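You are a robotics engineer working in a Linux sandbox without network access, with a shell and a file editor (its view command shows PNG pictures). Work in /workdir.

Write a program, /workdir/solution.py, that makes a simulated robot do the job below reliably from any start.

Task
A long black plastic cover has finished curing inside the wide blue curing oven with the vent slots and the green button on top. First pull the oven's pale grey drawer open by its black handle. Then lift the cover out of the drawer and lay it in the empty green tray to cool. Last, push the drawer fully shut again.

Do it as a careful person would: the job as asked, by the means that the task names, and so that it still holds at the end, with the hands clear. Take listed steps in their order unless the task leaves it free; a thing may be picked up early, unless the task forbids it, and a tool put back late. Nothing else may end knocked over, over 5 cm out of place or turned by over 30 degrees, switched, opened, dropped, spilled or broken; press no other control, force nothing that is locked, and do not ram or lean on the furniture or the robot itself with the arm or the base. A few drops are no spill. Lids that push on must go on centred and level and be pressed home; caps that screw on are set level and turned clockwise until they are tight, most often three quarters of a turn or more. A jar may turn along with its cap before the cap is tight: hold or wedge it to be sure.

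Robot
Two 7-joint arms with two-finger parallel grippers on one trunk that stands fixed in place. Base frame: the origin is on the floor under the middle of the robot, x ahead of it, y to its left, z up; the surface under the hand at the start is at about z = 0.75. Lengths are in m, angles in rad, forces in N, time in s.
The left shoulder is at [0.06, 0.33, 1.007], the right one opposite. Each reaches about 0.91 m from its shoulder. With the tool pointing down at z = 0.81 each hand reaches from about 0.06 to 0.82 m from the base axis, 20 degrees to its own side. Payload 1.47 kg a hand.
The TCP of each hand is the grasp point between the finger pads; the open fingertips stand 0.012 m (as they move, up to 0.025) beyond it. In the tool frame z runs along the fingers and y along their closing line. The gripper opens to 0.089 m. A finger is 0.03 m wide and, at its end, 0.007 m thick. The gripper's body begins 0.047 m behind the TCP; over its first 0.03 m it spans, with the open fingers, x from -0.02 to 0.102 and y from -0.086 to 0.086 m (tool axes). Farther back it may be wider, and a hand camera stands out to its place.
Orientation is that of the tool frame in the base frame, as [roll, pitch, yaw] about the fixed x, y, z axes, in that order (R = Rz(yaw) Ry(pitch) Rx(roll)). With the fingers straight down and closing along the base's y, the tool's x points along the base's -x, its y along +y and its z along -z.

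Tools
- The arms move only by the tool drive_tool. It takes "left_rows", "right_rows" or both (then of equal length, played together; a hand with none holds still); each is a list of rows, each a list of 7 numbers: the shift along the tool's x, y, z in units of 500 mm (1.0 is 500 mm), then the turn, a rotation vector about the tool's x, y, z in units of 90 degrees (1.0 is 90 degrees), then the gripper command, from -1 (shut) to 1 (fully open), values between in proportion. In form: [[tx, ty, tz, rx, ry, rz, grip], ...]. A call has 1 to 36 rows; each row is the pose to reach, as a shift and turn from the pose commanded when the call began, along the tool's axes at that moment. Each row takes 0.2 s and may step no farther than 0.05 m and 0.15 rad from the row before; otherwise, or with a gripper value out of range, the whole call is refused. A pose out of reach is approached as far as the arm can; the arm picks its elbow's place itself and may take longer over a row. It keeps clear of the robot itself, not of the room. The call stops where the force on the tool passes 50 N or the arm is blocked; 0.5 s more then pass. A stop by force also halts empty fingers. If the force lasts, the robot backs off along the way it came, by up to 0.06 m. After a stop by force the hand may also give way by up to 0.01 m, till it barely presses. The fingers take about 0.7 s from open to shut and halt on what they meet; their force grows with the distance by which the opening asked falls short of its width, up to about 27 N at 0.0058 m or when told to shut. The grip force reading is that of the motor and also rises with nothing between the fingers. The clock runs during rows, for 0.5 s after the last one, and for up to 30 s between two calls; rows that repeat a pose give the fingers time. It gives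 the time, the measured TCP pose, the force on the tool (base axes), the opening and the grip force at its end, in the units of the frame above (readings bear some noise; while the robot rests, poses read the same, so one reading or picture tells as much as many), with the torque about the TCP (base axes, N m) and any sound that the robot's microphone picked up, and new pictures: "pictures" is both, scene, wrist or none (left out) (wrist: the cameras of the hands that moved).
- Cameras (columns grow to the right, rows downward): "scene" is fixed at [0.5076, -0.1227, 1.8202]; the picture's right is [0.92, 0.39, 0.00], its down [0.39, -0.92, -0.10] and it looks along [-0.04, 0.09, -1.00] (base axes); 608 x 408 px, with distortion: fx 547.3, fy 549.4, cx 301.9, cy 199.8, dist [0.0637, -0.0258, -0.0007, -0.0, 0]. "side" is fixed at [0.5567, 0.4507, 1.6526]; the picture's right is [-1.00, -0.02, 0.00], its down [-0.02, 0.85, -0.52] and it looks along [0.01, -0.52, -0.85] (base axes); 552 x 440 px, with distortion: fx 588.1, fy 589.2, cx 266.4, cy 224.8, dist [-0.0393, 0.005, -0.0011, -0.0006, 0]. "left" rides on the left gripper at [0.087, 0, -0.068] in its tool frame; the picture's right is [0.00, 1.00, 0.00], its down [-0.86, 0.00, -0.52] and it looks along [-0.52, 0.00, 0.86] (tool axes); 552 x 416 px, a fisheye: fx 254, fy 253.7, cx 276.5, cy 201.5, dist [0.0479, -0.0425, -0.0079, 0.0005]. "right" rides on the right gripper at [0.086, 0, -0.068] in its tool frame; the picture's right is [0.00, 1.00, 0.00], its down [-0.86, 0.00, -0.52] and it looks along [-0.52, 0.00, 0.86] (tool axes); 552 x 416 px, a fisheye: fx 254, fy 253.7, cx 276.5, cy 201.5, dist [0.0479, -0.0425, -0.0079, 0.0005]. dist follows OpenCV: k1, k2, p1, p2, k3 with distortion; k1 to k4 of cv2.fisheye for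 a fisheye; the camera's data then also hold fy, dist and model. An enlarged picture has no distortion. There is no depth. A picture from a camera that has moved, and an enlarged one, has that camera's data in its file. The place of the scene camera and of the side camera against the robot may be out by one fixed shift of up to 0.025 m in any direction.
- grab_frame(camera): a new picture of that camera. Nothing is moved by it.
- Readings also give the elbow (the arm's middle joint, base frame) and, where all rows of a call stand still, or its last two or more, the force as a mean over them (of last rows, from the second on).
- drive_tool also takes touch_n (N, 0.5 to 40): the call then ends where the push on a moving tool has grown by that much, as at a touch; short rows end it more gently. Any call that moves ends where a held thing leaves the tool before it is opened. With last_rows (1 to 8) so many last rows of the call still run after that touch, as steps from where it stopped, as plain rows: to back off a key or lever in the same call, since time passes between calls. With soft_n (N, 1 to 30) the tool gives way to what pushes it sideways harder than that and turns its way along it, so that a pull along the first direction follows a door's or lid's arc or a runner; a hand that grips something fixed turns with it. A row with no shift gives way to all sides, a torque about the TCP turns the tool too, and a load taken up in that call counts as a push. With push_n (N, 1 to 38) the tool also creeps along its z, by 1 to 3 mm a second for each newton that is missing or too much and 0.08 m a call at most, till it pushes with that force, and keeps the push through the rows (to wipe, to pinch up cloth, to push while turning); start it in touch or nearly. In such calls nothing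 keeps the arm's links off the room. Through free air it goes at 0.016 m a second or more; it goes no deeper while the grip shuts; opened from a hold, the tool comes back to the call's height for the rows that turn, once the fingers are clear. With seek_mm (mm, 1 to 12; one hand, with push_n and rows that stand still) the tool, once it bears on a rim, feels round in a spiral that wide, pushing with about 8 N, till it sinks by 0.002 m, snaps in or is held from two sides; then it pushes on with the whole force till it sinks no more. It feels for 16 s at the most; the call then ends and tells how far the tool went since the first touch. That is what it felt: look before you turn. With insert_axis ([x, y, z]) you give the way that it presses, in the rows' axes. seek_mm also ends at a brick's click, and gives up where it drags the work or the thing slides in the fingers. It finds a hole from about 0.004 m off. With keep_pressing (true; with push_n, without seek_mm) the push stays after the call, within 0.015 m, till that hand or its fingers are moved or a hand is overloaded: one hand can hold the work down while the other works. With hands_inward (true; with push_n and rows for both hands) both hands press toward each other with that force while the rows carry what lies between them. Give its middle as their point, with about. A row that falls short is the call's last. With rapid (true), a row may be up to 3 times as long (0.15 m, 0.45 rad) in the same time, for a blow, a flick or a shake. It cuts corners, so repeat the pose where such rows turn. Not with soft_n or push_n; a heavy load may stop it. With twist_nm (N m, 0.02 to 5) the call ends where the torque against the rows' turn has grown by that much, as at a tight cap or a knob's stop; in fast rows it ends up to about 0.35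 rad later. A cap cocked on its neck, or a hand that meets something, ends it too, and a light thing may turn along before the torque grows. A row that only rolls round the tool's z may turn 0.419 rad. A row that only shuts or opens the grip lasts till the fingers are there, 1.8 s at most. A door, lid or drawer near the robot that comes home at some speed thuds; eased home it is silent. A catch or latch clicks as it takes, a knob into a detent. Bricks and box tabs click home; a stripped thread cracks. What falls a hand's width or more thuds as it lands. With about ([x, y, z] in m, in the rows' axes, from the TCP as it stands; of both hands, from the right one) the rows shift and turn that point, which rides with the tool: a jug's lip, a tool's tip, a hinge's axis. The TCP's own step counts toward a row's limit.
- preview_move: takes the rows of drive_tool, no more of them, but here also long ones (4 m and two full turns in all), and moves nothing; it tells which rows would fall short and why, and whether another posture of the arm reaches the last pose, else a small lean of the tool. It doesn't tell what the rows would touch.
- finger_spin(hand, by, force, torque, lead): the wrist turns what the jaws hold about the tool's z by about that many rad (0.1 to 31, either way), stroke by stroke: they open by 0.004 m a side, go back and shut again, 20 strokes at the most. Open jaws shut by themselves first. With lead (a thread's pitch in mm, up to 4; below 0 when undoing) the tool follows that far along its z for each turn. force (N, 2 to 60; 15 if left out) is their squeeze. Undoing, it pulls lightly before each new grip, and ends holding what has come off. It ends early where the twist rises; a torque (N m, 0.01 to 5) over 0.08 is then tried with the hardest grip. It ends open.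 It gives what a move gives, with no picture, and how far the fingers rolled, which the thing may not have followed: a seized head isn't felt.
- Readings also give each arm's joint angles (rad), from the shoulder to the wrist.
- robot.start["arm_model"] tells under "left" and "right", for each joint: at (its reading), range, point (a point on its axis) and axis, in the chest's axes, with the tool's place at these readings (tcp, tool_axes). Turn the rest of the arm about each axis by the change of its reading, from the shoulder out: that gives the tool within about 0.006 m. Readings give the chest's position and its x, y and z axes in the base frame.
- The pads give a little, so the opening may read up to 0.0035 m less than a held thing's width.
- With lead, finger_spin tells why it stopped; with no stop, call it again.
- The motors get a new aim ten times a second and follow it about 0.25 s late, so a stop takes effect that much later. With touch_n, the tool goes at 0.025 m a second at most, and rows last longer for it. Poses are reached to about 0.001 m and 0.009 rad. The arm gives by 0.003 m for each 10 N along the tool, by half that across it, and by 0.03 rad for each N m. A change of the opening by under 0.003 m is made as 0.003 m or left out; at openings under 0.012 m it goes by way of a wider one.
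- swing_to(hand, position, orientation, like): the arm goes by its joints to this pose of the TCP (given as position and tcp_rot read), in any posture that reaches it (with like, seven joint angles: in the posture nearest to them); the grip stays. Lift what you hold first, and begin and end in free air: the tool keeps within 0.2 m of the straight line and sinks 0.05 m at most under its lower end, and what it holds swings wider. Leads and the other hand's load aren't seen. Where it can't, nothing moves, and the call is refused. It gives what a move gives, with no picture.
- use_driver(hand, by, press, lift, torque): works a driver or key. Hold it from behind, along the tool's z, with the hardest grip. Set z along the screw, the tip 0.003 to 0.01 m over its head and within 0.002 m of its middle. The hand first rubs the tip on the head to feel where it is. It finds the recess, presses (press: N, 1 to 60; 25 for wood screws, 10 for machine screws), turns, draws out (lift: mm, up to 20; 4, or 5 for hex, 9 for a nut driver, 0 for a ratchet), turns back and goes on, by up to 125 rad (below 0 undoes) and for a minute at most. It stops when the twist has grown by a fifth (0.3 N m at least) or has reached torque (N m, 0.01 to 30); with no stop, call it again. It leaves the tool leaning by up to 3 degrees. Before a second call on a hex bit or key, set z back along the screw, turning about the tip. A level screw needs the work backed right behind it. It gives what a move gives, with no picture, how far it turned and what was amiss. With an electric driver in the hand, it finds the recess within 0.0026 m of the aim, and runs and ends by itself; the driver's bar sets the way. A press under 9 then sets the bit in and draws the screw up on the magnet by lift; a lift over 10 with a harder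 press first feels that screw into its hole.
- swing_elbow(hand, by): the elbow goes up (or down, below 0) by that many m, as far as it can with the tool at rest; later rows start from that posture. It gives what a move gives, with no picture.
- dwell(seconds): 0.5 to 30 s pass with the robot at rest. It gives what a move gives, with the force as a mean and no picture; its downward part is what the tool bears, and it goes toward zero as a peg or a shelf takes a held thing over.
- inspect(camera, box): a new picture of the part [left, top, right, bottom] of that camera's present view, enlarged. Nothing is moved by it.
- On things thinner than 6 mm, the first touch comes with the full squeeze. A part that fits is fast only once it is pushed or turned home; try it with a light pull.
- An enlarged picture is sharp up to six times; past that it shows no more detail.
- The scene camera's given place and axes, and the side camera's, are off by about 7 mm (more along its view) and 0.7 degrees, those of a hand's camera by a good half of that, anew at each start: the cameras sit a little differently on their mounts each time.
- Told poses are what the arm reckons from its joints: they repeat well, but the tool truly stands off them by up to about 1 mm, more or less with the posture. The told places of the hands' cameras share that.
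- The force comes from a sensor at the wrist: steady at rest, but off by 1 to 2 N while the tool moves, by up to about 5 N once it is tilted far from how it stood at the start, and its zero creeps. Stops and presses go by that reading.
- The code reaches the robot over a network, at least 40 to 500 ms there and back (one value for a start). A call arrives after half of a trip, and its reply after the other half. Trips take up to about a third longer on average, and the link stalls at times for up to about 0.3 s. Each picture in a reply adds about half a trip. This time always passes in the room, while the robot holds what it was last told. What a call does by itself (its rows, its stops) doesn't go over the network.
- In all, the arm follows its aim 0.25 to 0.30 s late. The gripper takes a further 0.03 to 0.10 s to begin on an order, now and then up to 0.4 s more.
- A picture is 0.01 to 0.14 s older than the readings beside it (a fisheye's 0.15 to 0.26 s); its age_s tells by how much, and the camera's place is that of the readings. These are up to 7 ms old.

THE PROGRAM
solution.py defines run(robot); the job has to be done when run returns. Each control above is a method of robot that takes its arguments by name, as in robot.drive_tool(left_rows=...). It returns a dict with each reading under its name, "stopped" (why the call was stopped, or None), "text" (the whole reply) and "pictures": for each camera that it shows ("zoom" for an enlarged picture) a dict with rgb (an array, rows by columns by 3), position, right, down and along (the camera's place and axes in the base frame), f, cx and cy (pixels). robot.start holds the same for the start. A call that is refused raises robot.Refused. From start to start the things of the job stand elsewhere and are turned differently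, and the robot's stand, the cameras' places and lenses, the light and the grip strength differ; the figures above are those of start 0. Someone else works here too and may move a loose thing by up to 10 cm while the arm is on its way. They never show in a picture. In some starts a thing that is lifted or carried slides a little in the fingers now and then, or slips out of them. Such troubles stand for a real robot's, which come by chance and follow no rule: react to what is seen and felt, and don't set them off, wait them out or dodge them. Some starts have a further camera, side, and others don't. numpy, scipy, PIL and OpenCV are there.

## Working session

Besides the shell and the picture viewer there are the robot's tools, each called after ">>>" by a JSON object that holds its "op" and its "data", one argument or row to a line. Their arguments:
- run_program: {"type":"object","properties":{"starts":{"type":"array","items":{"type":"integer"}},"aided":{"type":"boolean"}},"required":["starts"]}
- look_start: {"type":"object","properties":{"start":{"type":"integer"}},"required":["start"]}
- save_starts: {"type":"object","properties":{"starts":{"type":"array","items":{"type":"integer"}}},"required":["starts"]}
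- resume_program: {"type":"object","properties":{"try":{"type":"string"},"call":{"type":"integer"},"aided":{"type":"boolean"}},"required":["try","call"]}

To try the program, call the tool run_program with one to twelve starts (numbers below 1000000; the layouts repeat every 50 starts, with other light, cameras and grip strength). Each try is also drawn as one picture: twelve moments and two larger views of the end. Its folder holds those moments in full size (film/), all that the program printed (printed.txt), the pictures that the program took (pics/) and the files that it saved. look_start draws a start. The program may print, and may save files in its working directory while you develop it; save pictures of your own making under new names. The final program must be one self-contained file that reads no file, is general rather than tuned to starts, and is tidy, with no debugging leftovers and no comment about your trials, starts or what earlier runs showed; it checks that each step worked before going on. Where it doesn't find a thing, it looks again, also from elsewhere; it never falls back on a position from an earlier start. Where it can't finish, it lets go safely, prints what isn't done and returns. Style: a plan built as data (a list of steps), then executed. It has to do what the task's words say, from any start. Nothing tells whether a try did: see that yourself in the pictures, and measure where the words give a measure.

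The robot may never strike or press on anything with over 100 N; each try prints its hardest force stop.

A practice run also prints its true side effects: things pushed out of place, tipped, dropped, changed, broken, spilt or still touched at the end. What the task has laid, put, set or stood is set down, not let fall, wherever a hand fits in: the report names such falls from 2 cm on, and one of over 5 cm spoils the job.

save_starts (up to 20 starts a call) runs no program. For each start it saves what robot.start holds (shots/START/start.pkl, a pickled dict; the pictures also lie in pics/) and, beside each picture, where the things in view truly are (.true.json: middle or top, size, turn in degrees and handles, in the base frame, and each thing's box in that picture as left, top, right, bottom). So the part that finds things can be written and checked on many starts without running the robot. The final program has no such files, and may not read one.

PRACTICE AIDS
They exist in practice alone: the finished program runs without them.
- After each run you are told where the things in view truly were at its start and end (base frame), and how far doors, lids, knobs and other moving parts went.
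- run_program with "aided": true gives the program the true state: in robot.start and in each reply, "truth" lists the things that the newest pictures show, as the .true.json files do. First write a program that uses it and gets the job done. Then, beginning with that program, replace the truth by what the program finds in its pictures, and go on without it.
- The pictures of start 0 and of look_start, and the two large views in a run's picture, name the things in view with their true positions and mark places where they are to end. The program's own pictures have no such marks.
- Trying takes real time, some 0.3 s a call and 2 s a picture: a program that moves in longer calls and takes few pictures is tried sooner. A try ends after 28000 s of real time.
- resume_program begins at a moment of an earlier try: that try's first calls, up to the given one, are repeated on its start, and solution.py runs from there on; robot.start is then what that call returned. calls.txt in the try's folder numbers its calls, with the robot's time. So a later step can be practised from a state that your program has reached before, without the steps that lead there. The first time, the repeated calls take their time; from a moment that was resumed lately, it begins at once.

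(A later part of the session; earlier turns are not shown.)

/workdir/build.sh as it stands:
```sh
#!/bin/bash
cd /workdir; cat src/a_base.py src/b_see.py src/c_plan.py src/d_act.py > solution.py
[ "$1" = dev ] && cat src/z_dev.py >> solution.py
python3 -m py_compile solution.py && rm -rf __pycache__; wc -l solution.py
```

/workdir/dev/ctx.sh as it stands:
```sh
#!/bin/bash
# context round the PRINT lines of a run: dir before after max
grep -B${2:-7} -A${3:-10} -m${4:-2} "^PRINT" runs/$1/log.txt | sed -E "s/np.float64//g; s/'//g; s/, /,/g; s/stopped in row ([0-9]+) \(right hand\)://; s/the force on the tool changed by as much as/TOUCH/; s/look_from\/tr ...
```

View /workdir/dev/a.png

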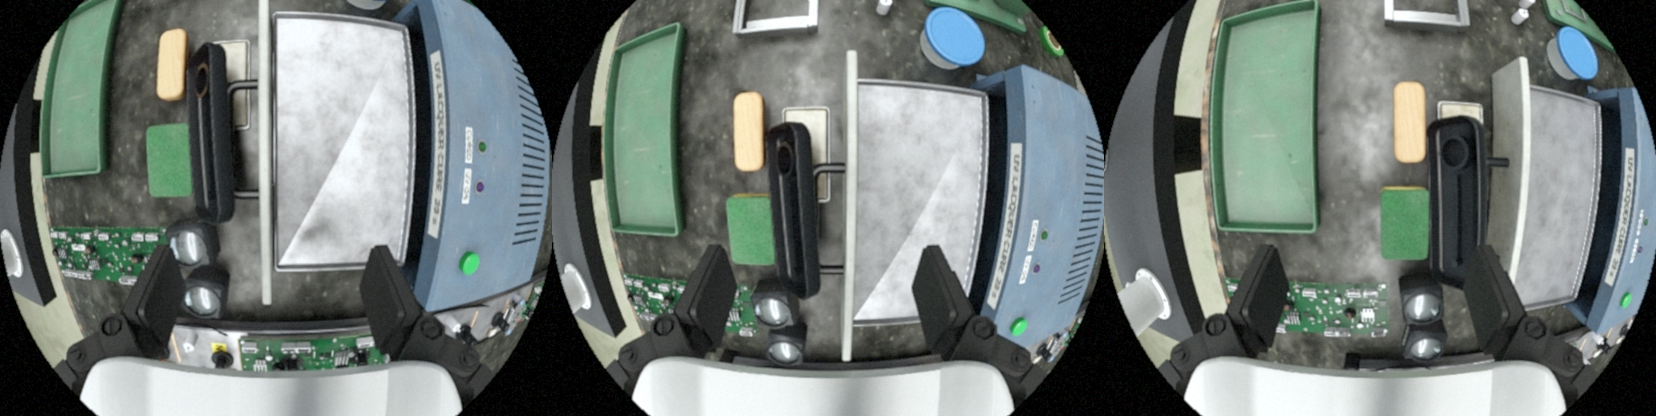

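```bash
cd /workdir && ./build.sh dev
```

```text
1184 solution.py
```

>>> {"op": "run_program", "data": {
  "starts": [51,55,64,66,67,68,71,74,75,127],
  "aided": true
}}

```text
start 51: the program ran to its end; ended at 321 s after 182 calls; force stops 0; side effects: none; picture: runs/023_start51/film.png
truly, at the start (base frame, m): curing box drawer middle [0.888, -0.02, 0.784], slid to 0.0 (shut 0.0, open 0.17); black yoke cover middle [0.952, -0.066, 0.78], turned -92.0 degrees; green pass tray top [0.442, 0.15, 0.754], turned 0.0 degrees; green pass tray middle [0.442, 0.15, 0.765], turned 0.0 degrees; driver board middle [0.474, -0.14, 0.762], turned -88.0 degrees; board brush middle [0.632, 0.13, 0.767], turned -90.0 degrees; lamp head middle [0.662, -0.175, 0.778], turned -100.0 degrees; sponge middle [0.627, 0.005, 0.765]; white-dot hub bearing middle [0.69, 0.315, 0.775], slid to 0.0 (shut 0.0, open 0.007); lamp head middle [0.652, -0.1, 0.778], turned -82.0 degrees; alcohol pad middle [0.698, 0.1, 0.757], turned -90.0 degrees; white-dot spindle hub middle [0.69, 0.315, 0.761], turned -90.0 degrees; white spacer middle [0.728, 0.262, 0.768], turned -90.0 degrees; yellow-dot hub bearing middle [0.695, 0.375, 0.775], slid to 0.0 (shut 0.0, open 0.007); yellow-dot spindle hub middle [0.695, 0.375, 0.761], turned -90.0 degrees; white spacer middle [0.749, 0.299, 0.768], turned -90.0 degrees
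truly, at the end (base frame, m): curing box drawer middle [0.888, -0.02, 0.784], slid to -0.0 (shut 0.0, open 0.17); black yoke cover middle [0.44, 0.149, 0.765], turned -91.0 degrees; green pass tray top [0.442, 0.15, 0.754], turned 0.0 degrees; driver board middle [0.474, -0.14, 0.762], turned -88.0 degrees; lamp head middle [0.575, 0.545, 0.778], turned -84.0 degrees; lamp head middle [0.663, -0.176, 0.778], turned -100.0 degrees; lamp head middle [0.57, 0.615, 0.778], turned -84.0 degrees; lamp head middle [0.652, -0.1, 0.778], turned -83.0 degrees; lamp head middle [0.665, 0.535, 0.778], turned -87.0 degrees; red-dot hub bearing middle [0.69, 0.435, 0.775], slid to 0.0 (shut 0.0, open 0.007); motor lead middle [0.385, -0.588, 0.764]; yellow-dot hub bearing middle [0.695, 0.375, 0.775], slid to 0.0 (shut 0.0, open 0.007); red-dot spindle hub middle [0.69, 0.435, 0.761], turned -90.0 degrees; lamp head middle [0.66, 0.61, 0.778], turned -101.0 degrees; yellow-dot spindle hub middle [0.695, 0.375, 0.761], turned -90.0 degrees; white-dot hub bearing middle [0.69, 0.315, 0.775], slid to 0.0 (shut 0.0, open 0.007)
truly, parts that move: curing box drawer slides from 0 (shut) to 170 (open) mm: 0 at the start, 0 to 163.1 on the way, -0 at the end; white-dot hub bearing slides from 0 (shut) to 7 (open) mm: 0 at the start, 0 to 0 on the way, 0 at the end; yellow-dot hub bearing slides from 0 (shut) to 7 (open) mm: 0 at the start, 0 to 0 on the way, 0 at the end; red-dot hub bearing slides from 0 (shut) to 7 (open) mm: 0 at the start, 0 to 0 on the way, 0 at the end; curing box start button slides from 0 (shut) to 4 (open) mm: -0 at the start, -0 to -0 on the way, -0 at the end; press ram slides from 0 (shut) to 50 (open) mm: 0 at the start, 0 to 0 on the way, 0 at the end

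start 55: the program ran to its end; ended at 317 s after 183 calls; force stops 0; side effects: none; picture: runs/023_start55/film.png
truly, at the start (base frame, m): curing box drawer middle [0.838, -0.02, 0.784], slid to 0.0 (shut 0.0, open 0.17); black yoke cover middle [0.904, -0.056, 0.78], turned -79.0 degrees; green pass tray top [0.377, 0.15, 0.754], turned 0.0 degrees; green pass tray middle [0.377, 0.15, 0.765], turned 0.0 degrees; board brush middle [0.567, 0.13, 0.767], turned -90.0 degrees; driver board middle [0.409, -0.14, 0.762], turned -88.0 degrees; lamp head middle [0.597, -0.175, 0.778], turned -100.0 degrees; sponge middle [0.562, 0.005, 0.765]; lamp head middle [0.587, -0.1, 0.778], turned -82.0 degrees; alcohol pad middle [0.633, 0.1, 0.757], turned -90.0 degrees; white-dot hub bearing middle [0.64, 0.315, 0.775], slid to 0.0 (shut 0.0, open 0.007); white-dot spindle hub middle [0.64, 0.315, 0.761], turned -90.0 degrees; white spacer middle [0.678, 0.262, 0.768], turned -90.0 degrees; yellow-dot hub bearing middle [0.645, 0.375, 0.775], slid to 0.0 (shut 0.0, open 0.007); white spacer middle [0.699, 0.299, 0.768], turned -90.0 degrees; yellow-dot spindle hub middle [0.645, 0.375, 0.761], turned -90.0 degrees
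truly, at the end (base frame, m): curing box drawer middle [0.838, -0.02, 0.784], slid to -0.0 (shut 0.0, open 0.17); black yoke cover middle [0.371, 0.15, 0.765], turned -90.0 degrees; green pass tray top [0.377, 0.15, 0.754], turned 0.0 degrees; lamp head middle [0.594, -0.174, 0.778], turned -101.0 degrees; driver board middle [0.409, -0.14, 0.762], turned -88.0 degrees; lamp head middle [0.585, -0.101, 0.778], turned -83.0 degrees; lamp head middle [0.525, 0.545, 0.778], turned -84.0 degrees; lamp head middle [0.52, 0.615, 0.778], turned -84.0 degrees; lamp head middle [0.615, 0.535, 0.778], turned -87.0 degrees; motor lead middle [0.335, -0.588, 0.764]; red-dot hub bearing middle [0.64, 0.435, 0.775], slid to 0.0 (shut 0.0, open 0.007); yellow-dot hub bearing middle [0.645, 0.375, 0.775], slid to 0.0 (shut 0.0, open 0.007); lamp head middle [0.61, 0.61, 0.778], turned -101.0 degrees; sponge middle [0.562, 0.005, 0.765]; red-dot spindle hub middle [0.64, 0.435, 0.761], turned -90.0 degrees; yellow-dot spindle hub middle [0.645, 0.375, 0.761], turned -90.0 degrees
truly, parts that move: curing box drawer slides from 0 (shut) to 170 (open) mm: 0 at the start, 0 to 161.5 on the way, -0 at the end; white-dot hub bearing slides from 0 (shut) to 7 (open) mm: 0 at the start, 0 to 0 on the way, 0 at the end; yellow-dot hub bearing slides from 0 (shut) to 7 (open) mm: 0 at the start, 0 to 0 on the way, 0 at the end; red-dot hub bearing slides from 0 (shut) to 7 (open) mm: 0 at the start, 0 to 0 on the way, 0 at the end; curing box start button slides from 0 (shut) to 4 (open) mm: -0 at the start, -0 to -0 on the way, -0 at the end; press ram slides from 0 (shut) to 50 (open) mm: 0 at the start, 0 to 0 on the way, 0 at the end

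start 64: the program ran to its end; ended at 228 s after 120 calls; force stops 0; side effects: none; picture: runs/023_start64/film.png
truly, at the start (base frame, m): curing box drawer middle [0.888, -0.02, 0.784], slid to 0.0 (shut 0.0, open 0.17); black yoke cover middle [0.941, -0.061, 0.78], turned 89.0 degrees; green pass tray top [0.401, 0.15, 0.754], turned 0.0 degrees; lamp head middle [0.621, -0.175, 0.778], turned -100.0 degrees; green pass tray middle [0.401, 0.15, 0.765], turned 0.0 degrees; lamp head middle [0.611, -0.1, 0.778], turned -82.0 degrees; board brush middle [0.591, 0.13, 0.767], turned -90.0 degrees; driver board middle [0.433, -0.14, 0.762], turned -88.0 degrees; sponge middle [0.586, 0.005, 0.765]; alcohol pad middle [0.657, 0.1, 0.757], turned -90.0 degrees; curing box start button middle [0.89, -0.14, 0.88], slid to -0.0 (shut 0.0, open 0.004); white-dot hub bearing middle [0.69, 0.315, 0.775], slid to 0.0 (shut 0.0, open 0.007); white-dot spindle hub middle [0.69, 0.315, 0.761], turned -90.0 degrees; white spacer middle [0.728, 0.262, 0.768], turned -90.0 degrees; yellow-dot hub bearing middle [0.695, 0.375, 0.775], slid to 0.0 (shut 0.0, open 0.007); yellow-dot spindle hub middle [0.695, 0.375, 0.761], turned -90.0 degrees
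truly, at the end (base frame, m): curing box drawer middle [0.888, -0.02, 0.784], slid to -0.0 (shut 0.0, open 0.17); black yoke cover middle [0.398, 0.149, 0.765], turned 91.0 degrees; green pass tray top [0.401, 0.15, 0.754], turned 0.0 degrees; driver board middle [0.433, -0.14, 0.762], turned -88.0 degrees; lamp head middle [0.621, -0.175, 0.778], turned -100.0 degrees; lamp head middle [0.611, -0.1, 0.778], turned -82.0 degrees; lamp head middle [0.575, 0.545, 0.778], turned -84.0 degrees; lamp head middle [0.57, 0.615, 0.778], turned -84.0 degrees; motor lead middle [0.385, -0.588, 0.764]; lamp head middle [0.665, 0.535, 0.778], turned -87.0 degrees; red-dot hub bearing middle [0.69, 0.435, 0.775], slid to 0.0 (shut 0.0, open 0.007); sponge middle [0.586, 0.005, 0.765]; white connector middle [0.295, -0.586, 0.753], turned 178.0 degrees; lamp head middle [0.66, 0.61, 0.778], turned -101.0 degrees; yellow-dot hub bearing middle [0.695, 0.375, 0.775], slid to 0.0 (shut 0.0, open 0.007); red-dot spindle hub middle [0.69, 0.435, 0.761], turned -90.0 degrees
truly, parts that move: curing box drawer slides from 0 (shut) to 170 (open) mm: 0 at the start, 0 to 156.9 on the way, -0 at the end; curing box start button slides from 0 (shut) to 4 (open) mm: -0 at the start, -0 to -0 on the way, -0 at the end; white-dot hub bearing slides from 0 (shut) to 7 (open) mm: 0 at the start, 0 to 0 on the way, 0 at the end; yellow-dot hub bearing slides from 0 (shut) to 7 (open) mm: 0 at the start, 0 to 0 on the way, 0 at the end; red-dot hub bearing slides from 0 (shut) to 7 (open) mm: 0 at the start, 0 to 0 on the way, 0 at the end; press ram slides from 0 (shut) to 50 (open) mm: 0 at the start, 0 to 0 on the way, 0 at the end; press lever turns from 0 (shut) to 110 (open) degrees: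 -0 at the start, -0 to -0 on the way, -0 at the end

start 66: the program ran to its end; ended at 120 s after 58 calls; force stops 0; side effects: none; picture: runs/023_start66/film.png
truly, at the start (base frame, m): curing box drawer middle [0.888, -0.12, 0.784], slid to 0.0 (shut 0.0, open 0.17); green pass tray top [0.37, 0.01, 0.754], turned 0.0 degrees; green pass tray middle [0.37, 0.01, 0.765], turned 0.0 degrees; board brush middle [0.56, -0.01, 0.767], turned -90.0 degrees; driver board middle [0.402, -0.28, 0.762], turned -88.0 degrees; lamp head middle [0.59, -0.315, 0.778], turned -100.0 degrees; lamp head middle [0.58, -0.24, 0.778], turned -82.0 degrees; alcohol pad middle [0.626, -0.04, 0.757], turned -90.0 degrees; white-dot hub bearing middle [0.69, 0.215, 0.775], slid to 0.0 (shut 0.0, open 0.007); white-dot spindle hub middle [0.69, 0.215, 0.761], turned -90.0 degrees; sponge middle [0.555, -0.135, 0.765]; yellow-dot hub bearing middle [0.695, 0.275, 0.775], slid to 0.0 (shut 0.0, open 0.007); white spacer middle [0.728, 0.162, 0.768], turned -90.0 degrees; yellow-dot spindle hub middle [0.695, 0.275, 0.761], turned -90.0 degrees; white spacer middle [0.749, 0.199, 0.768], turned -90.0 degrees; white spacer middle [0.737, 0.241, 0.768], turned -90.0 degrees
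truly, at the end (base frame, m): curing box drawer middle [0.888, -0.12, 0.784], slid to -0.0 (shut 0.0, open 0.17); black yoke cover middle [0.369, 0.012, 0.765], turned 91.0 degrees; green pass tray top [0.37, 0.01, 0.754], turned 0.0 degrees; driver board middle [0.402, -0.28, 0.762], turned -88.0 degrees; lamp head middle [0.59, -0.315, 0.778], turned -100.0 degrees; lamp head middle [0.58, -0.24, 0.778], turned -82.0 degrees; sponge middle [0.555, -0.135, 0.765]; lamp head middle [0.575, 0.445, 0.778], turned -84.0 degrees; board brush middle [0.56, -0.01, 0.767], turned -90.0 degrees; alcohol pad middle [0.626, -0.04, 0.757], turned -90.0 degrees; lamp head middle [0.57, 0.515, 0.778], turned -84.0 degrees; green pass tray middle [0.37, 0.01, 0.765], turned 0.0 degrees; lamp head middle [0.665, 0.435, 0.778], turned -87.0 degrees; red-dot hub bearing middle [0.69, 0.335, 0.775], slid to 0.0 (shut 0.0, open 0.007); yellow-dot hub bearing middle [0.695, 0.275, 0.775], slid to 0.0 (shut 0.0, open 0.007)
truly, parts that move: curing box drawer slides from 0 (shut) to 170 (open) mm: 0 at the start, 0 to 170 on the way, -0 at the end; white-dot hub bearing slides from 0 (shut) to 7 (open) mm: 0 at the start, 0 to 0 on the way, 0 at the end; yellow-dot hub bearing slides from 0 (shut) to 7 (open) mm: 0 at the start, 0 to 0 on the way, 0 at the end; motor pinion turns from 0 (shut) to 360 (open) degrees: -0 at the start, -0 to -0 on the way, -0 at the end; curing box start button slides from 0 (shut) to 4 (open) mm: -0 at the start, -0 to -0 on the way, -0 at the end; press ram slides from 0 (shut) to 50 (open) mm: 0 at the start, 0 to 0 on the way, 0 at the end; press lever turns from 0 (shut) to 110 (open) degrees: -0 at the start, -0 to -0 on the way, -0 at the end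; red-dot hub bearing slides from 0 (shut) to 7 (open) mm: 0 at the start, 0 to 0 on the way, 0 at the end

start 67: the program ran to its end; ended at 332 s after 183 calls; force stops 0; side effects: none; picture: runs/023_start67/film.png
truly, at the start (base frame, m): curing box drawer middle [0.888, -0.07, 0.784], slid to 0.0 (shut 0.0, open 0.17); green pass tray top [0.421, 0.1, 0.754], turned 0.0 degrees; driver board middle [0.453, -0.19, 0.762], turned -88.0 degrees; green pass tray middle [0.421, 0.1, 0.765], turned 0.0 degrees; board brush middle [0.611, 0.08, 0.767], turned -90.0 degrees; lamp head middle [0.641, -0.225, 0.778], turned -100.0 degrees; lamp head middle [0.631, -0.15, 0.778], turned -82.0 degrees; white-dot hub bearing middle [0.69, 0.265, 0.775], slid to 0.0 (shut 0.0, open 0.007); sponge middle [0.606, -0.045, 0.765]; white-dot spindle hub middle [0.69, 0.265, 0.761], turned -90.0 degrees; alcohol pad middle [0.677, 0.05, 0.757], turned -90.0 degrees; white spacer middle [0.728, 0.212, 0.768], turned -90.0 degrees; yellow-dot hub bearing middle [0.695, 0.325, 0.775], slid to 0.0 (shut 0.0, open 0.007); yellow-dot spindle hub middle [0.695, 0.325, 0.761], turned -90.0 degrees; white spacer middle [0.749, 0.249, 0.768], turned -90.0 degrees; white spacer middle [0.737, 0.291, 0.768], turned -90.0 degrees
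truly, at the end (base frame, m): curing box drawer middle [0.888, -0.07, 0.784], slid to -0.0 (shut 0.0, open 0.17); black yoke cover middle [0.422, 0.1, 0.765], turned 91.0 degrees; green pass tray top [0.421, 0.1, 0.754], turned 0.0 degrees; driver board middle [0.453, -0.19, 0.762], turned -88.0 degrees; lamp head middle [0.641, -0.224, 0.778], turned -99.0 degrees; lamp head middle [0.63, -0.15, 0.778], turned -82.0 degrees; lamp head middle [0.575, 0.495, 0.778], turned -84.0 degrees; lamp head middle [0.57, 0.565, 0.778], turned -84.0 degrees; lamp head middle [0.665, 0.485, 0.778], turned -87.0 degrees; sponge middle [0.606, -0.045, 0.765]; red-dot hub bearing middle [0.69, 0.385, 0.775], slid to 0.0 (shut 0.0, open 0.007); yellow-dot hub bearing middle [0.695, 0.325, 0.775], slid to 0.0 (shut 0.0, open 0.007); lamp head middle [0.66, 0.56, 0.778], turned -101.0 degrees; red-dot spindle hub middle [0.69, 0.385, 0.761], turned -90.0 degrees; yellow-dot spindle hub middle [0.695, 0.325, 0.761], turned -90.0 degrees; white-dot hub bearing middle [0.69, 0.265, 0.775], slid to 0.0 (shut 0.0, open 0.007)
truly, parts that move: curing box drawer slides from 0 (shut) to 170 (open) mm: 0 at the start, 0 to 166.3 on the way, -0 at the end; white-dot hub bearing slides from 0 (shut) to 7 (open) mm: 0 at the start, 0 to 0 on the way, 0 at the end; yellow-dot hub bearing slides from 0 (shut) to 7 (open) mm: 0 at the start, 0 to 0 on the way, 0 at the end; curing box start button slides from 0 (shut) to 4 (open) mm: -0 at the start, -0 to -0 on the way, -0 at the end; motor pinion turns from 0 (shut) to 360 (open) degrees: -0 at the start, -0 to -0 on the way, -0 at the end; press ram slides from 0 (shut) to 50 (open) mm: 0 at the start, 0 to 0 on the way, 0 at the end; red-dot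 hub bearing slides from 0 (shut) to 7 (open) mm: 0 at the start, 0 to 0 on the way, 0 at the end; press lever turns from 0 (shut) to 110 (open) degrees: -0 at the start, -0 to -0 on the way, -0 at the end

start 68: the program ran to its end; ended at 308 s after 182 calls; force stops 0; side effects: none; picture: runs/023_start68/film.png
truly, at the start (base frame, m): curing box drawer middle [0.888, -0.02, 0.784], slid to 0.0 (shut 0.0, open 0.17); black yoke cover middle [0.897, 0.001, 0.78], turned 93.0 degrees; green pass tray top [0.412, 0.15, 0.754], turned 0.0 degrees; white-dot hub bearing middle [0.69, 0.315, 0.775], slid to 0.0 (shut 0.0, open 0.007); yellow-dot hub bearing middle [0.695, 0.375, 0.775], slid to 0.0 (shut 0.0, open 0.007); white-dot spindle hub middle [0.69, 0.315, 0.761], turned -90.0 degrees; yellow-dot spindle hub middle [0.695, 0.375, 0.761], turned -90.0 degrees; red-dot hub bearing middle [0.69, 0.435, 0.775], slid to 0.0 (shut 0.0, open 0.007); red-dot spindle hub middle [0.69, 0.435, 0.761], turned -90.0 degrees; white spacer middle [0.737, 0.341, 0.768], turned -90.0 degrees; driver board middle [0.444, -0.14, 0.762], turned -88.0 degrees; white spacer middle [0.728, 0.262, 0.768], turned -90.0 degrees; white spacer middle [0.733, 0.402, 0.768], turned -90.0 degrees; white spacer middle [0.749, 0.299, 0.768], turned -90.0 degrees; white spacer middle [0.758, 0.364, 0.768], turned -90.0 degrees; press ram middle [0.85, 0.33, 0.915], slid to 0.0 (shut 0.0, open 0.05)
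truly, at the end (base frame, m): curing box drawer middle [0.888, -0.02, 0.784], slid to -0.0 (shut 0.0, open 0.17); black yoke cover middle [0.41, 0.147, 0.765], turned 90.0 degrees; green pass tray top [0.412, 0.15, 0.754], turned 0.0 degrees; driver board middle [0.444, -0.14, 0.762], turned -88.0 degrees; lamp head middle [0.633, -0.175, 0.778], turned -100.0 degrees; lamp head middle [0.575, 0.545, 0.778], turned -84.0 degrees; lamp head middle [0.621, -0.101, 0.778], turned -83.0 degrees; lamp head middle [0.57, 0.615, 0.778], turned -84.0 degrees; motor lead middle [0.385, -0.588, 0.764]; lamp head middle [0.665, 0.535, 0.778], turned -87.0 degrees; red-dot hub bearing middle [0.69, 0.435, 0.775], slid to 0.0 (shut 0.0, open 0.007); yellow-dot hub bearing middle [0.695, 0.375, 0.775], slid to 0.0 (shut 0.0, open 0.007); lamp head middle [0.66, 0.61, 0.778], turned -101.0 degrees; red-dot spindle hub middle [0.69, 0.435, 0.761], turned -90.0 degrees; white connector middle [0.295, -0.586, 0.753], turned 178.0 degrees; sponge middle [0.597, 0.005, 0.765]
truly, parts that move: curing box drawer slides from 0 (shut) to 170 (open) mm: 0 at the start, 0 to 166.3 on the way, -0 at the end; white-dot hub bearing slides from 0 (shut) to 7 (open) mm: 0 at the start, 0 to 0 on the way, 0 at the end; yellow-dot hub bearing slides from 0 (shut) to 7 (open) mm: 0 at the start, 0 to 0 on the way, 0 at the end; red-dot hub bearing slides from 0 (shut) to 7 (open) mm: 0 at the start, 0 to 0 on the way, 0 at the end; press ram slides from 0 (shut) to 50 (open) mm: 0 at the start, 0 to 0 on the way, 0 at the end; curing box start button slides from 0 (shut) to 4 (open) mm: -0 at the start, -0 to -0 on the way, -0 at the end; press lever turns from 0 (shut) to 110 (open) degrees: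 -0 at the start, -0 to -0 on the way, -0 at the end

start 71: the program ran to its end; ended at 330 s after 184 calls; force stops 0; side effects: none; picture: runs/023_start71/film.png
truly, at the start (base frame, m): curing box drawer middle [0.838, -0.02, 0.784], slid to 0.0 (shut 0.0, open 0.17); black yoke cover middle [0.927, -0.062, 0.78], turned -98.0 degrees; green pass tray top [0.405, 0.15, 0.754], turned 0.0 degrees; green pass tray middle [0.405, 0.15, 0.765], turned 0.0 degrees; driver board middle [0.437, -0.14, 0.762], turned -88.0 degrees; board brush middle [0.595, 0.13, 0.767], turned -90.0 degrees; lamp head middle [0.625, -0.175, 0.778], turned -100.0 degrees; lamp head middle [0.615, -0.1, 0.778], turned -82.0 degrees; white-dot hub bearing middle [0.64, 0.315, 0.775], slid to 0.0 (shut 0.0, open 0.007); sponge middle [0.59, 0.005, 0.765]; white-dot spindle hub middle [0.64, 0.315, 0.761], turned -90.0 degrees; alcohol pad middle [0.661, 0.1, 0.757], turned -90.0 degrees; white spacer middle [0.678, 0.262, 0.768], turned -90.0 degrees; yellow-dot hub bearing middle [0.645, 0.375, 0.775], slid to 0.0 (shut 0.0, open 0.007); yellow-dot spindle hub middle [0.645, 0.375, 0.761], turned -90.0 degrees; white spacer middle [0.699, 0.299, 0.768], turned -90.0 degrees
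truly, at the end (base frame, m): curing box drawer middle [0.838, -0.02, 0.784], slid to -0.0 (shut 0.0, open 0.17); black yoke cover middle [0.402, 0.15, 0.765], turned -90.0 degrees; green pass tray top [0.405, 0.15, 0.754], turned 0.0 degrees; driver board middle [0.437, -0.14, 0.762], turned -88.0 degrees; lamp head middle [0.625, -0.176, 0.778], turned -100.0 degrees; lamp head middle [0.525, 0.545, 0.778], turned -84.0 degrees; lamp head middle [0.614, -0.1, 0.778], turned -82.0 degrees; lamp head middle [0.52, 0.615, 0.778], turned -84.0 degrees; lamp head middle [0.615, 0.535, 0.778], turned -87.0 degrees; red-dot hub bearing middle [0.64, 0.435, 0.775], slid to 0.0 (shut 0.0, open 0.007); yellow-dot hub bearing middle [0.645, 0.375, 0.775], slid to 0.0 (shut 0.0, open 0.007); red-dot spindle hub middle [0.64, 0.435, 0.761], turned -90.0 degrees; lamp head middle [0.61, 0.61, 0.778], turned -101.0 degrees; motor lead middle [0.335, -0.588, 0.764]; yellow-dot spindle hub middle [0.645, 0.375, 0.761], turned -90.0 degrees; white-dot hub bearing middle [0.64, 0.315, 0.775], slid to 0.0 (shut 0.0, open 0.007)
truly, parts that move: curing box drawer slides from 0 (shut) to 170 (open) mm: 0 at the start, 0 to 157.4 on the way, -0 at the end; white-dot hub bearing slides from 0 (shut) to 7 (open) mm: 0 at the start, 0 to 0 on the way, 0 at the end; yellow-dot hub bearing slides from 0 (shut) to 7 (open) mm: 0 at the start, 0 to 0 on the way, 0 at the end; red-dot hub bearing slides from 0 (shut) to 7 (open) mm: 0 at the start, 0 to 0 on the way, 0 at the end; curing box start button slides from 0 (shut) to 4 (open) mm: -0 at the start, -0 to -0 on the way, -0 at the end; press ram slides from 0 (shut) to 50 (open) mm: 0 at the start, 0 to 0 on the way, 0 at the end

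start 74: the program ran to its end; ended at 270 s after 120 calls; force stops 0; side effects: none; picture: runs/023_start74/film.png
truly, at the start (base frame, m): curing box drawer middle [0.888, -0.02, 0.784], slid to 0.0 (shut 0.0, open 0.17); black yoke cover middle [0.951, 0.03, 0.78], turned 73.0 degrees; green pass tray top [0.398, 0.15, 0.754], turned 0.0 degrees; lamp head middle [0.618, -0.175, 0.778], turned -100.0 degrees; green pass tray middle [0.398, 0.15, 0.765], turned 0.0 degrees; lamp head middle [0.608, -0.1, 0.778], turned -82.0 degrees; board brush middle [0.588, 0.13, 0.767], turned -90.0 degrees; driver board middle [0.43, -0.14, 0.762], turned -88.0 degrees; curing box start button middle [0.89, -0.14, 0.88], slid to -0.0 (shut 0.0, open 0.004); sponge middle [0.583, 0.005, 0.765]; alcohol pad middle [0.654, 0.1, 0.757], turned -90.0 degrees; white-dot hub bearing middle [0.69, 0.315, 0.775], slid to 0.0 (shut 0.0, open 0.007); white-dot spindle hub middle [0.69, 0.315, 0.761], turned -90.0 degrees; white spacer middle [0.728, 0.262, 0.768], turned -90.0 degrees; yellow-dot hub bearing middle [0.695, 0.375, 0.775], slid to 0.0 (shut 0.0, open 0.007); yellow-dot spindle hub middle [0.695, 0.375, 0.761], turned -90.0 degrees
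truly, at the end (base frame, m): curing box drawer middle [0.888, -0.02, 0.784], slid to -0.0 (shut 0.0, open 0.17); black yoke cover middle [0.398, 0.151, 0.765], turned 90.0 degrees; green pass tray top [0.398, 0.15, 0.754], turned 0.0 degrees; driver board middle [0.43, -0.14, 0.762], turned -88.0 degrees; lamp head middle [0.618, -0.175, 0.778], turned -100.0 degrees; lamp head middle [0.608, -0.1, 0.778], turned -82.0 degrees; lamp head middle [0.575, 0.545, 0.778], turned -84.0 degrees; lamp head middle [0.57, 0.615, 0.778], turned -84.0 degrees; motor lead middle [0.385, -0.588, 0.764]; lamp head middle [0.665, 0.535, 0.778], turned -87.0 degrees; red-dot hub bearing middle [0.69, 0.435, 0.775], slid to 0.0 (shut 0.0, open 0.007); sponge middle [0.583, 0.005, 0.765]; white connector middle [0.295, -0.586, 0.753], turned 178.0 degrees; lamp head middle [0.66, 0.61, 0.778], turned -101.0 degrees; yellow-dot hub bearing middle [0.695, 0.375, 0.775], slid to 0.0 (shut 0.0, open 0.007); red-dot spindle hub middle [0.69, 0.435, 0.761], turned -90.0 degrees
truly, parts that move: curing box drawer slides from 0 (shut) to 170 (open) mm: 0 at the start, 0 to 158.6 on the way, -0 at the end; curing box start button slides from 0 (shut) to 4 (open) mm: -0 at the start, -0 to -0 on the way, -0 at the end; white-dot hub bearing slides from 0 (shut) to 7 (open) mm: 0 at the start, 0 to 0 on the way, 0 at the end; yellow-dot hub bearing slides from 0 (shut) to 7 (open) mm: 0 at the start, 0 to 0 on the way, 0 at the end; red-dot hub bearing slides from 0 (shut) to 7 (open) mm: 0 at the start, 0 to 0 on the way, 0 at the end; press ram slides from 0 (shut) to 50 (open) mm: 0 at the start, 0 to 0 on the way, 0 at the end; press lever turns from 0 (shut) to 110 (open) degrees: -0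 at the start, -0 to -0 on the way, -0 at the end; motor pinion turns from 0 (shut) to 360 (open) degrees: -0 at the start, -0 to -0 on the way, -0 at the end

start 75: the program ran to its end; ended at 282 s after 175 calls; force stops 0; side effects: none; picture: runs/023_start75/film.png
truly, at the start (base frame, m): curing box drawer middle [0.888, -0.07, 0.784], slid to 0.0 (shut 0.0, open 0.17); green pass tray top [0.435, 0.1, 0.754], turned 0.0 degrees; green pass tray middle [0.435, 0.1, 0.765], turned 0.0 degrees; driver board middle [0.467, -0.19, 0.762], turned -88.0 degrees; board brush middle [0.625, 0.08, 0.767], turned -90.0 degrees; white-dot hub bearing middle [0.69, 0.265, 0.775], slid to 0.0 (shut 0.0, open 0.007); lamp head middle [0.655, -0.225, 0.778], turned -100.0 degrees; lamp head middle [0.645, -0.15, 0.778], turned -82.0 degrees; white-dot spindle hub middle [0.69, 0.265, 0.761], turned -90.0 degrees; yellow-dot hub bearing middle [0.695, 0.325, 0.775], slid to 0.0 (shut 0.0, open 0.007); yellow-dot spindle hub middle [0.695, 0.325, 0.761], turned -90.0 degrees; white spacer middle [0.728, 0.212, 0.768], turned -90.0 degrees; red-dot hub bearing middle [0.69, 0.385, 0.775], slid to 0.0 (shut 0.0, open 0.007); sponge middle [0.62, -0.045, 0.765]; white spacer middle [0.737, 0.291, 0.768], turned -90.0 degrees; red-dot spindle hub middle [0.69, 0.385, 0.761], turned -90.0 degrees
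truly, at the end (base frame, m): curing box drawer middle [0.888, -0.07, 0.784], slid to -0.0 (shut 0.0, open 0.17); black yoke cover middle [0.437, 0.104, 0.765], turned -90.0 degrees; green pass tray top [0.435, 0.1, 0.754], turned 0.0 degrees; driver board middle [0.467, -0.19, 0.762], turned -88.0 degrees; lamp head middle [0.655, -0.225, 0.778], turned -100.0 degrees; lamp head middle [0.575, 0.495, 0.778], turned -84.0 degrees; lamp head middle [0.646, -0.15, 0.778], turned -82.0 degrees; lamp head middle [0.57, 0.565, 0.778], turned -84.0 degrees; lamp head middle [0.665, 0.485, 0.778], turned -87.0 degrees; sponge middle [0.606, -0.05, 0.765]; red-dot hub bearing middle [0.69, 0.385, 0.775], slid to 0.0 (shut 0.0, open 0.007); yellow-dot hub bearing middle [0.695, 0.325, 0.775], slid to 0.0 (shut 0.0, open 0.007); red-dot spindle hub middle [0.69, 0.385, 0.761], turned -90.0 degrees; lamp head middle [0.66, 0.56, 0.778], turned -101.0 degrees; yellow-dot spindle hub middle [0.695, 0.325, 0.761], turned -90.0 degrees; white-dot hub bearing middle [0.69, 0.265, 0.775], slid to 0.0 (shut 0.0, open 0.007)
truly, parts that move: curing box drawer slides from 0 (shut) to 170 (open) mm: 0 at the start, 0 to 153.2 on the way, -0 at the end; white-dot hub bearing slides from 0 (shut) to 7 (open) mm: 0 at the start, 0 to 0 on the way, 0 at the end; yellow-dot hub bearing slides from 0 (shut) to 7 (open) mm: 0 at the start, 0 to 0 on the way, 0 at the end; red-dot hub bearing slides from 0 (shut) to 7 (open) mm: 0 at the start, 0 to 0 on the way, 0 at the end; motor pinion turns from 0 (shut) to 360 (open) degrees: -0 at the start, -0 to -0 on the way, -0 at the end; curing box start button slides from 0 (shut) to 4 (open) mm: -0 at the start, -0 to -0 on the way, -0 at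 the end; press ram slides from 0 (shut) to 50 (open) mm: 0 at the start, 0 to 0 on the way, 0 at the end
set the brush aside: the hand did not get where it was sent
set the brush aside: the hand did not get where it was sent
set the brush aside: the hand did not get where it was sent
set the brush aside: the hand did not get where it was sent
set the brush aside: the hand did not get where it was sent
set the brush aside: the hand did not get where it was sent
set the brush aside: the hand did not get where it was sent
Not done: set the brush aside
set the pad aside: the place for the pad is not free
Not done: set the pad aside

start 127: the program ran to its end; ended at 148 s after 70 calls; force stops 0; side effects: none; picture: runs/023_start127/film.png
truly, at the start (base frame, m): curing box drawer middle [0.938, -0.02, 0.784], slid to 0.0 (shut 0.0, open 0.17); green pass tray top [0.443, 0.15, 0.754], turned 0.0 degrees; green pass tray middle [0.443, 0.15, 0.765], turned 0.0 degrees; driver board middle [0.475, -0.14, 0.762], turned -88.0 degrees; board brush middle [0.633, 0.13, 0.767], turned -90.0 degrees; lamp head middle [0.663, -0.175, 0.778], turned -100.0 degrees; sponge middle [0.628, 0.005, 0.765]; lamp head middle [0.653, -0.1, 0.778], turned -82.0 degrees; alcohol pad middle [0.699, 0.1, 0.757], turned -90.0 degrees; white-dot hub bearing middle [0.74, 0.315, 0.775], slid to 0.0 (shut 0.0, open 0.007); white-dot spindle hub middle [0.74, 0.315, 0.761], turned -90.0 degrees; white spacer middle [0.778, 0.262, 0.768], turned -90.0 degrees
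truly, at the end (base frame, m): curing box drawer middle [0.938, -0.02, 0.784], slid to -0.0 (shut 0.0, open 0.17); black yoke cover middle [0.441, 0.15, 0.765], turned -90.0 degrees; green pass tray top [0.443, 0.15, 0.754], turned 0.0 degrees; driver board middle [0.475, -0.14, 0.762], turned -88.0 degrees; lamp head middle [0.663, -0.175, 0.778], turned -100.0 degrees; lamp head middle [0.625, 0.545, 0.778], turned -84.0 degrees; lamp head middle [0.653, -0.1, 0.778], turned -82.0 degrees; lamp head middle [0.62, 0.615, 0.778], turned -84.0 degrees; motor lead middle [0.435, -0.588, 0.764]; white connector middle [0.345, -0.586, 0.753], turned 178.0 degrees; lamp head middle [0.715, 0.535, 0.778], turned -87.0 degrees; red-dot hub bearing middle [0.74, 0.435, 0.775], slid to 0.0 (shut 0.0, open 0.007); lamp head middle [0.71, 0.61, 0.778], turned -101.0 degrees; yellow-dot hub bearing middle [0.745, 0.375, 0.775], slid to 0.0 (shut 0.0, open 0.007); red-dot spindle hub middle [0.74, 0.435, 0.761], turned -90.0 degrees; green pass tray middle [0.443, 0.15, 0.765], turned 0.0 degrees
truly, parts that move: curing box drawer slides from 0 (shut) to 170 (open) mm: 0 at the start, 0 to 156.7 on the way, -0 at the end; white-dot hub bearing slides from 0 (shut) to 7 (open) mm: 0 at the start, 0 to 0 on the way, 0 at the end; curing box start button slides from 0 (shut) to 4 (open) mm: -0 at the start, -0 to -0 on the way, -0 at the end; press ram slides from 0 (shut) to 50 (open) mm: 0 at the start, 0 to 0 on the way, 0 at the end; press lever turns from 0 (shut) to 110 (open) degrees: -0 at the start, -0 to -0 on the way, -0 at the end; red-dot hub bearing slides from 0 (shut) to 7 (open) mm: 0 at the start, 0 to 0 on the way, 0 at the end; yellow-dot hub bearing slides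 from 0 (shut) to 7 (open) mm: 0 at the start, 0 to 0 on the way, 0 at the end
lay the cover in the green tray: stopped in row 7 (right hand): the held thing left the tool; the commanded pose is now the measured one
```

```bash
cd /workdir && W=260 dev/ctx.sh 023_start75 9 8 2 | head -36; echo; W=170 dev/ctx.sh 023_start127 12 14 1 | grep -v VIEW; grep -A1 -E "^ *(2[0-9]) " runs/023_start75/calls.txt | cut -c1-200 | head -5
```

```text
SEARCH survey sponge 4  [(0.92,1)] 2.1s
SEARCH survey brush 4  [(0.82,1)] 3.3s
SEARCH survey lamp head 4  [(0.61,1),(0.54,0)] 2.2s
FIT [(oven,[0.8044,-0.0706,-0.0022],[1.4,-0.6,-0.1]),(tray,[0.4361,0.0999,-0.0036],[1.1,-0.1,-0.2]),(circuit board,[0.4678,-0.1897,-1.5368],[0.8,0.3,-0.1]),(pad,[0.6912,0.0492,-0.0021],[0.2,-0.8,-0.1]),(sponge,[0.6215,-0.0451,-0.0042],[1.5,-0.1,-0.2]),(brush,[
  14 31.7 survey [0.4357,0.3997,1.0798] F [-1.7,2.5,0.2] w 0.0887  
VIEW 6 call 15 survey/view left
FIT [] [[5.9,7.8,-14.8,6.1,8.6,1.7]]
GRIP Grip(spot=(0,0),width=0.036,opening=0.051,depth=0.0020000000000000018,lean=0,cant=0.0,bias=-0.0014999999999999996,heading=0.0) (0.621,0.0088) 0.4s
  16 36.5 relocate/take/move [0.6237,0.0318,0.9617] F [0.0,0.4,0.0] w 0.0887  [: row 3 (row 3: joint 1 at its end (1 is at the shoulder); short by 0.017 m and 0.052 rad)]
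PRINT set the brush aside: the hand did not get where it was sent
  17 38.6 let_go [0.6237,0.0318,0.9617] F [0.1,0.0,0.5] w 0.0887  
  18 39.4 let_go [0.6237,0.0318,0.9617] F [0.4,0.1,0.4] w 0.0887  
  19 41.2 relocate/find_again/look_down/move [0.6551,-0.0712,0.9798] F [-0.1,0.0,0.5] w 0.0887  
VIEW 7 call 20 relocate/find_again/look_down/look_from/view right
  21 43.4 relocate/find_again/look_down/move [0.5352,0.0499,0.9807] F [0.1,0.1,0.7] w 0.0887  
VIEW 8 call 22 relocate/find_again/look_down/look_from/view right
  23 45.0 relocate/find_again/look_down/move [0.6247,0.0293,0.9791] F [-0.1,0.1,0.9] w 0.0887  
VIEW 9 call 24 relocate/find_again/look_down/look_from/view right
SEARCH relocate/find_again/sight brush 3  [(0.88,1)] 2.5s
FIT [(brush,[0.6257,0.0798,-0.007],[0.7,-0.2,-0.4])] []
GRIP Grip(spot=(0,0),width=0.036,opening=0.051,depth=0.0020000000000000018,lean=0,cant=0.0,bias=-0.0014999999999999996,heading=0.0) (0.622,0.0088) 0.4s
  25 49.1 relocate/take/move [0.6171,0.0514,0.966] F [0.7,-0.6,0.4] w 0.0887  [: row 2 (row 2: joint 1 at its end (1 is at the shoulder); short by 0.012 m and 0.07 rad)]
PRINT set the brush aside: the hand did not get where it was sent
  26 50.5 let_go [0.6168,0.0517,0.966] F [0.3,0.1,0.2] w 0.0887  
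  27 51.3 let_go [0.6167,0.0517,0.966] F [0.4,0.3,0.1] w 0.0887  
  28 53.1 relocate/find_again/look_down/move [0.6555,-0.0701,0.98] F [0.3,-0.2,0.4] w 0.0887  
VIEW 10 call 29 relocate/find_again/look_down/look_from/view right
  30 55.2 relocate/find_again/look_down/move [0.5352,0.0499,0.9798] F [-0.2,0.1,0.5] w 0.0887  
VIEW 11 call 31 relocate/find_again/look_down/look_from/view right
  32 56.9 relocate/find_again/look_down/move [0.6257,0.0292,0.9802] F [0.0,0.2,0.5] w 0.0887  
VIEW 12 call 33 relocate/find_again/look_down/look_from/view right

GRIP Grip(spot=(0.099,-0.008),width=0.003,opening=0.016,depth=0.005,lean=(32.5),cant=0,bias=0.0,heading=-90) (0.615,0.0097) 0.4s
  27 60.4 move_cover/take/move [0.8309,-0.15,0.9128] F [-0.2,-0.1,0.1] w 0.0884  
SEARCH move_cover/take/sight cover 1  [(0.91,1)] 0.1s
FIT [(cover,[0.8594,-0.0527,-0.0464],[0.4,-0.7,-0.7])] []
  29 62.3 move_cover/take/move [0.8466,-0.1518,0.913] F [0.0,-0.1,0.1] w 0.016  
  30 63.8 move_cover/take/move [0.8464,-0.1512,0.853] F [0.0,-0.2,0.1] w 0.016  
  31 66.4 move_cover/take/feel [0.846,-0.1514,0.8031] F [0.2,0.0,0.4] w 0.016  
  32 67.9 move_cover/take/move [0.8461,-0.1523,0.8036] F [0.1,0.2,0.6] w 0.0027  
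  33 69.4 move_cover/lift_out/carry/move [0.8459,-0.1506,0.8231] F [0.1,-0.3,-0.9] w 0.0032  
  34 70.6 move_cover/lift_out/carry/move [0.8313,-0.1508,0.8224] F [0.3,-0.1,-0.5] w 0.0032  
  35 72.3 move_cover/lift_out/carry/move [0.8317,-0.1514,0.8524] F [-0.1,-0.3,0.1] w 0.0  the held thing left the tool; the commanded  
PRINT lay the cover in the green tray:  the held thing left the tool; the commanded pose is now the measured one
  36 73.8 let_go [0.8318,-0.1513,0.8524] F [-0.1,-0.2,0.0] w 0.0  
  37 75.4 let_go [0.832,-0.1516,0.92] F [0.0,-0.1,0.0] w 0.0  
  38 79.2 move_cover/find_cover/look_down/move [0.723,-0.0965,0.98] F [-0.1,0.1,0.2] w 0.0888  
SEARCH move_cover/find_cover cover 1  [(0.95,0)] 0.2s
FIT [(cover,[0.8416,-0.0548,-0.0094],[-0.4,0.2,-0.5])] []
GRIP Grip(spot=(0.099,-0.008),width=0.003,opening=0.016,depth=0.005,lean=(27.5),cant=0,bias=0.0,heading=-90) (0.616,0.0105) 0.7s
  40 84.2 move_cover/take/move [0.8203,-0.1532,0.9128] F [0.2,-0.1,0.3] w 0.0888  
SEARCH move_cover/take/sight cover 1  [(0.89,1)] 0.1s
FIT [(cover,[0.842,-0.0566,-0.0028],[-0.0,-1.6,-0.2])] []
  42 85.7 move_cover/take/move [0.8356,-0.1573,0.9138] F [0.0,-0.4,0.2] w 0.0155  
  43 87.3 move_cover/take/move [0.8354,-0.1568,0.8529] F [-0.1,-0.3,0.1] w 0.0155  
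  44 90.0 move_cover/take/feel [0.8361,-0.1579,0.8025] F [-0.3,-0.3,0.3] w 0.0155  
20 41.3 s grab_frame
21 43.4 s drive_tool
22 43.4 s grab_frame
23 45.0 s drive_tool
24 45.1 s grab_frame
```

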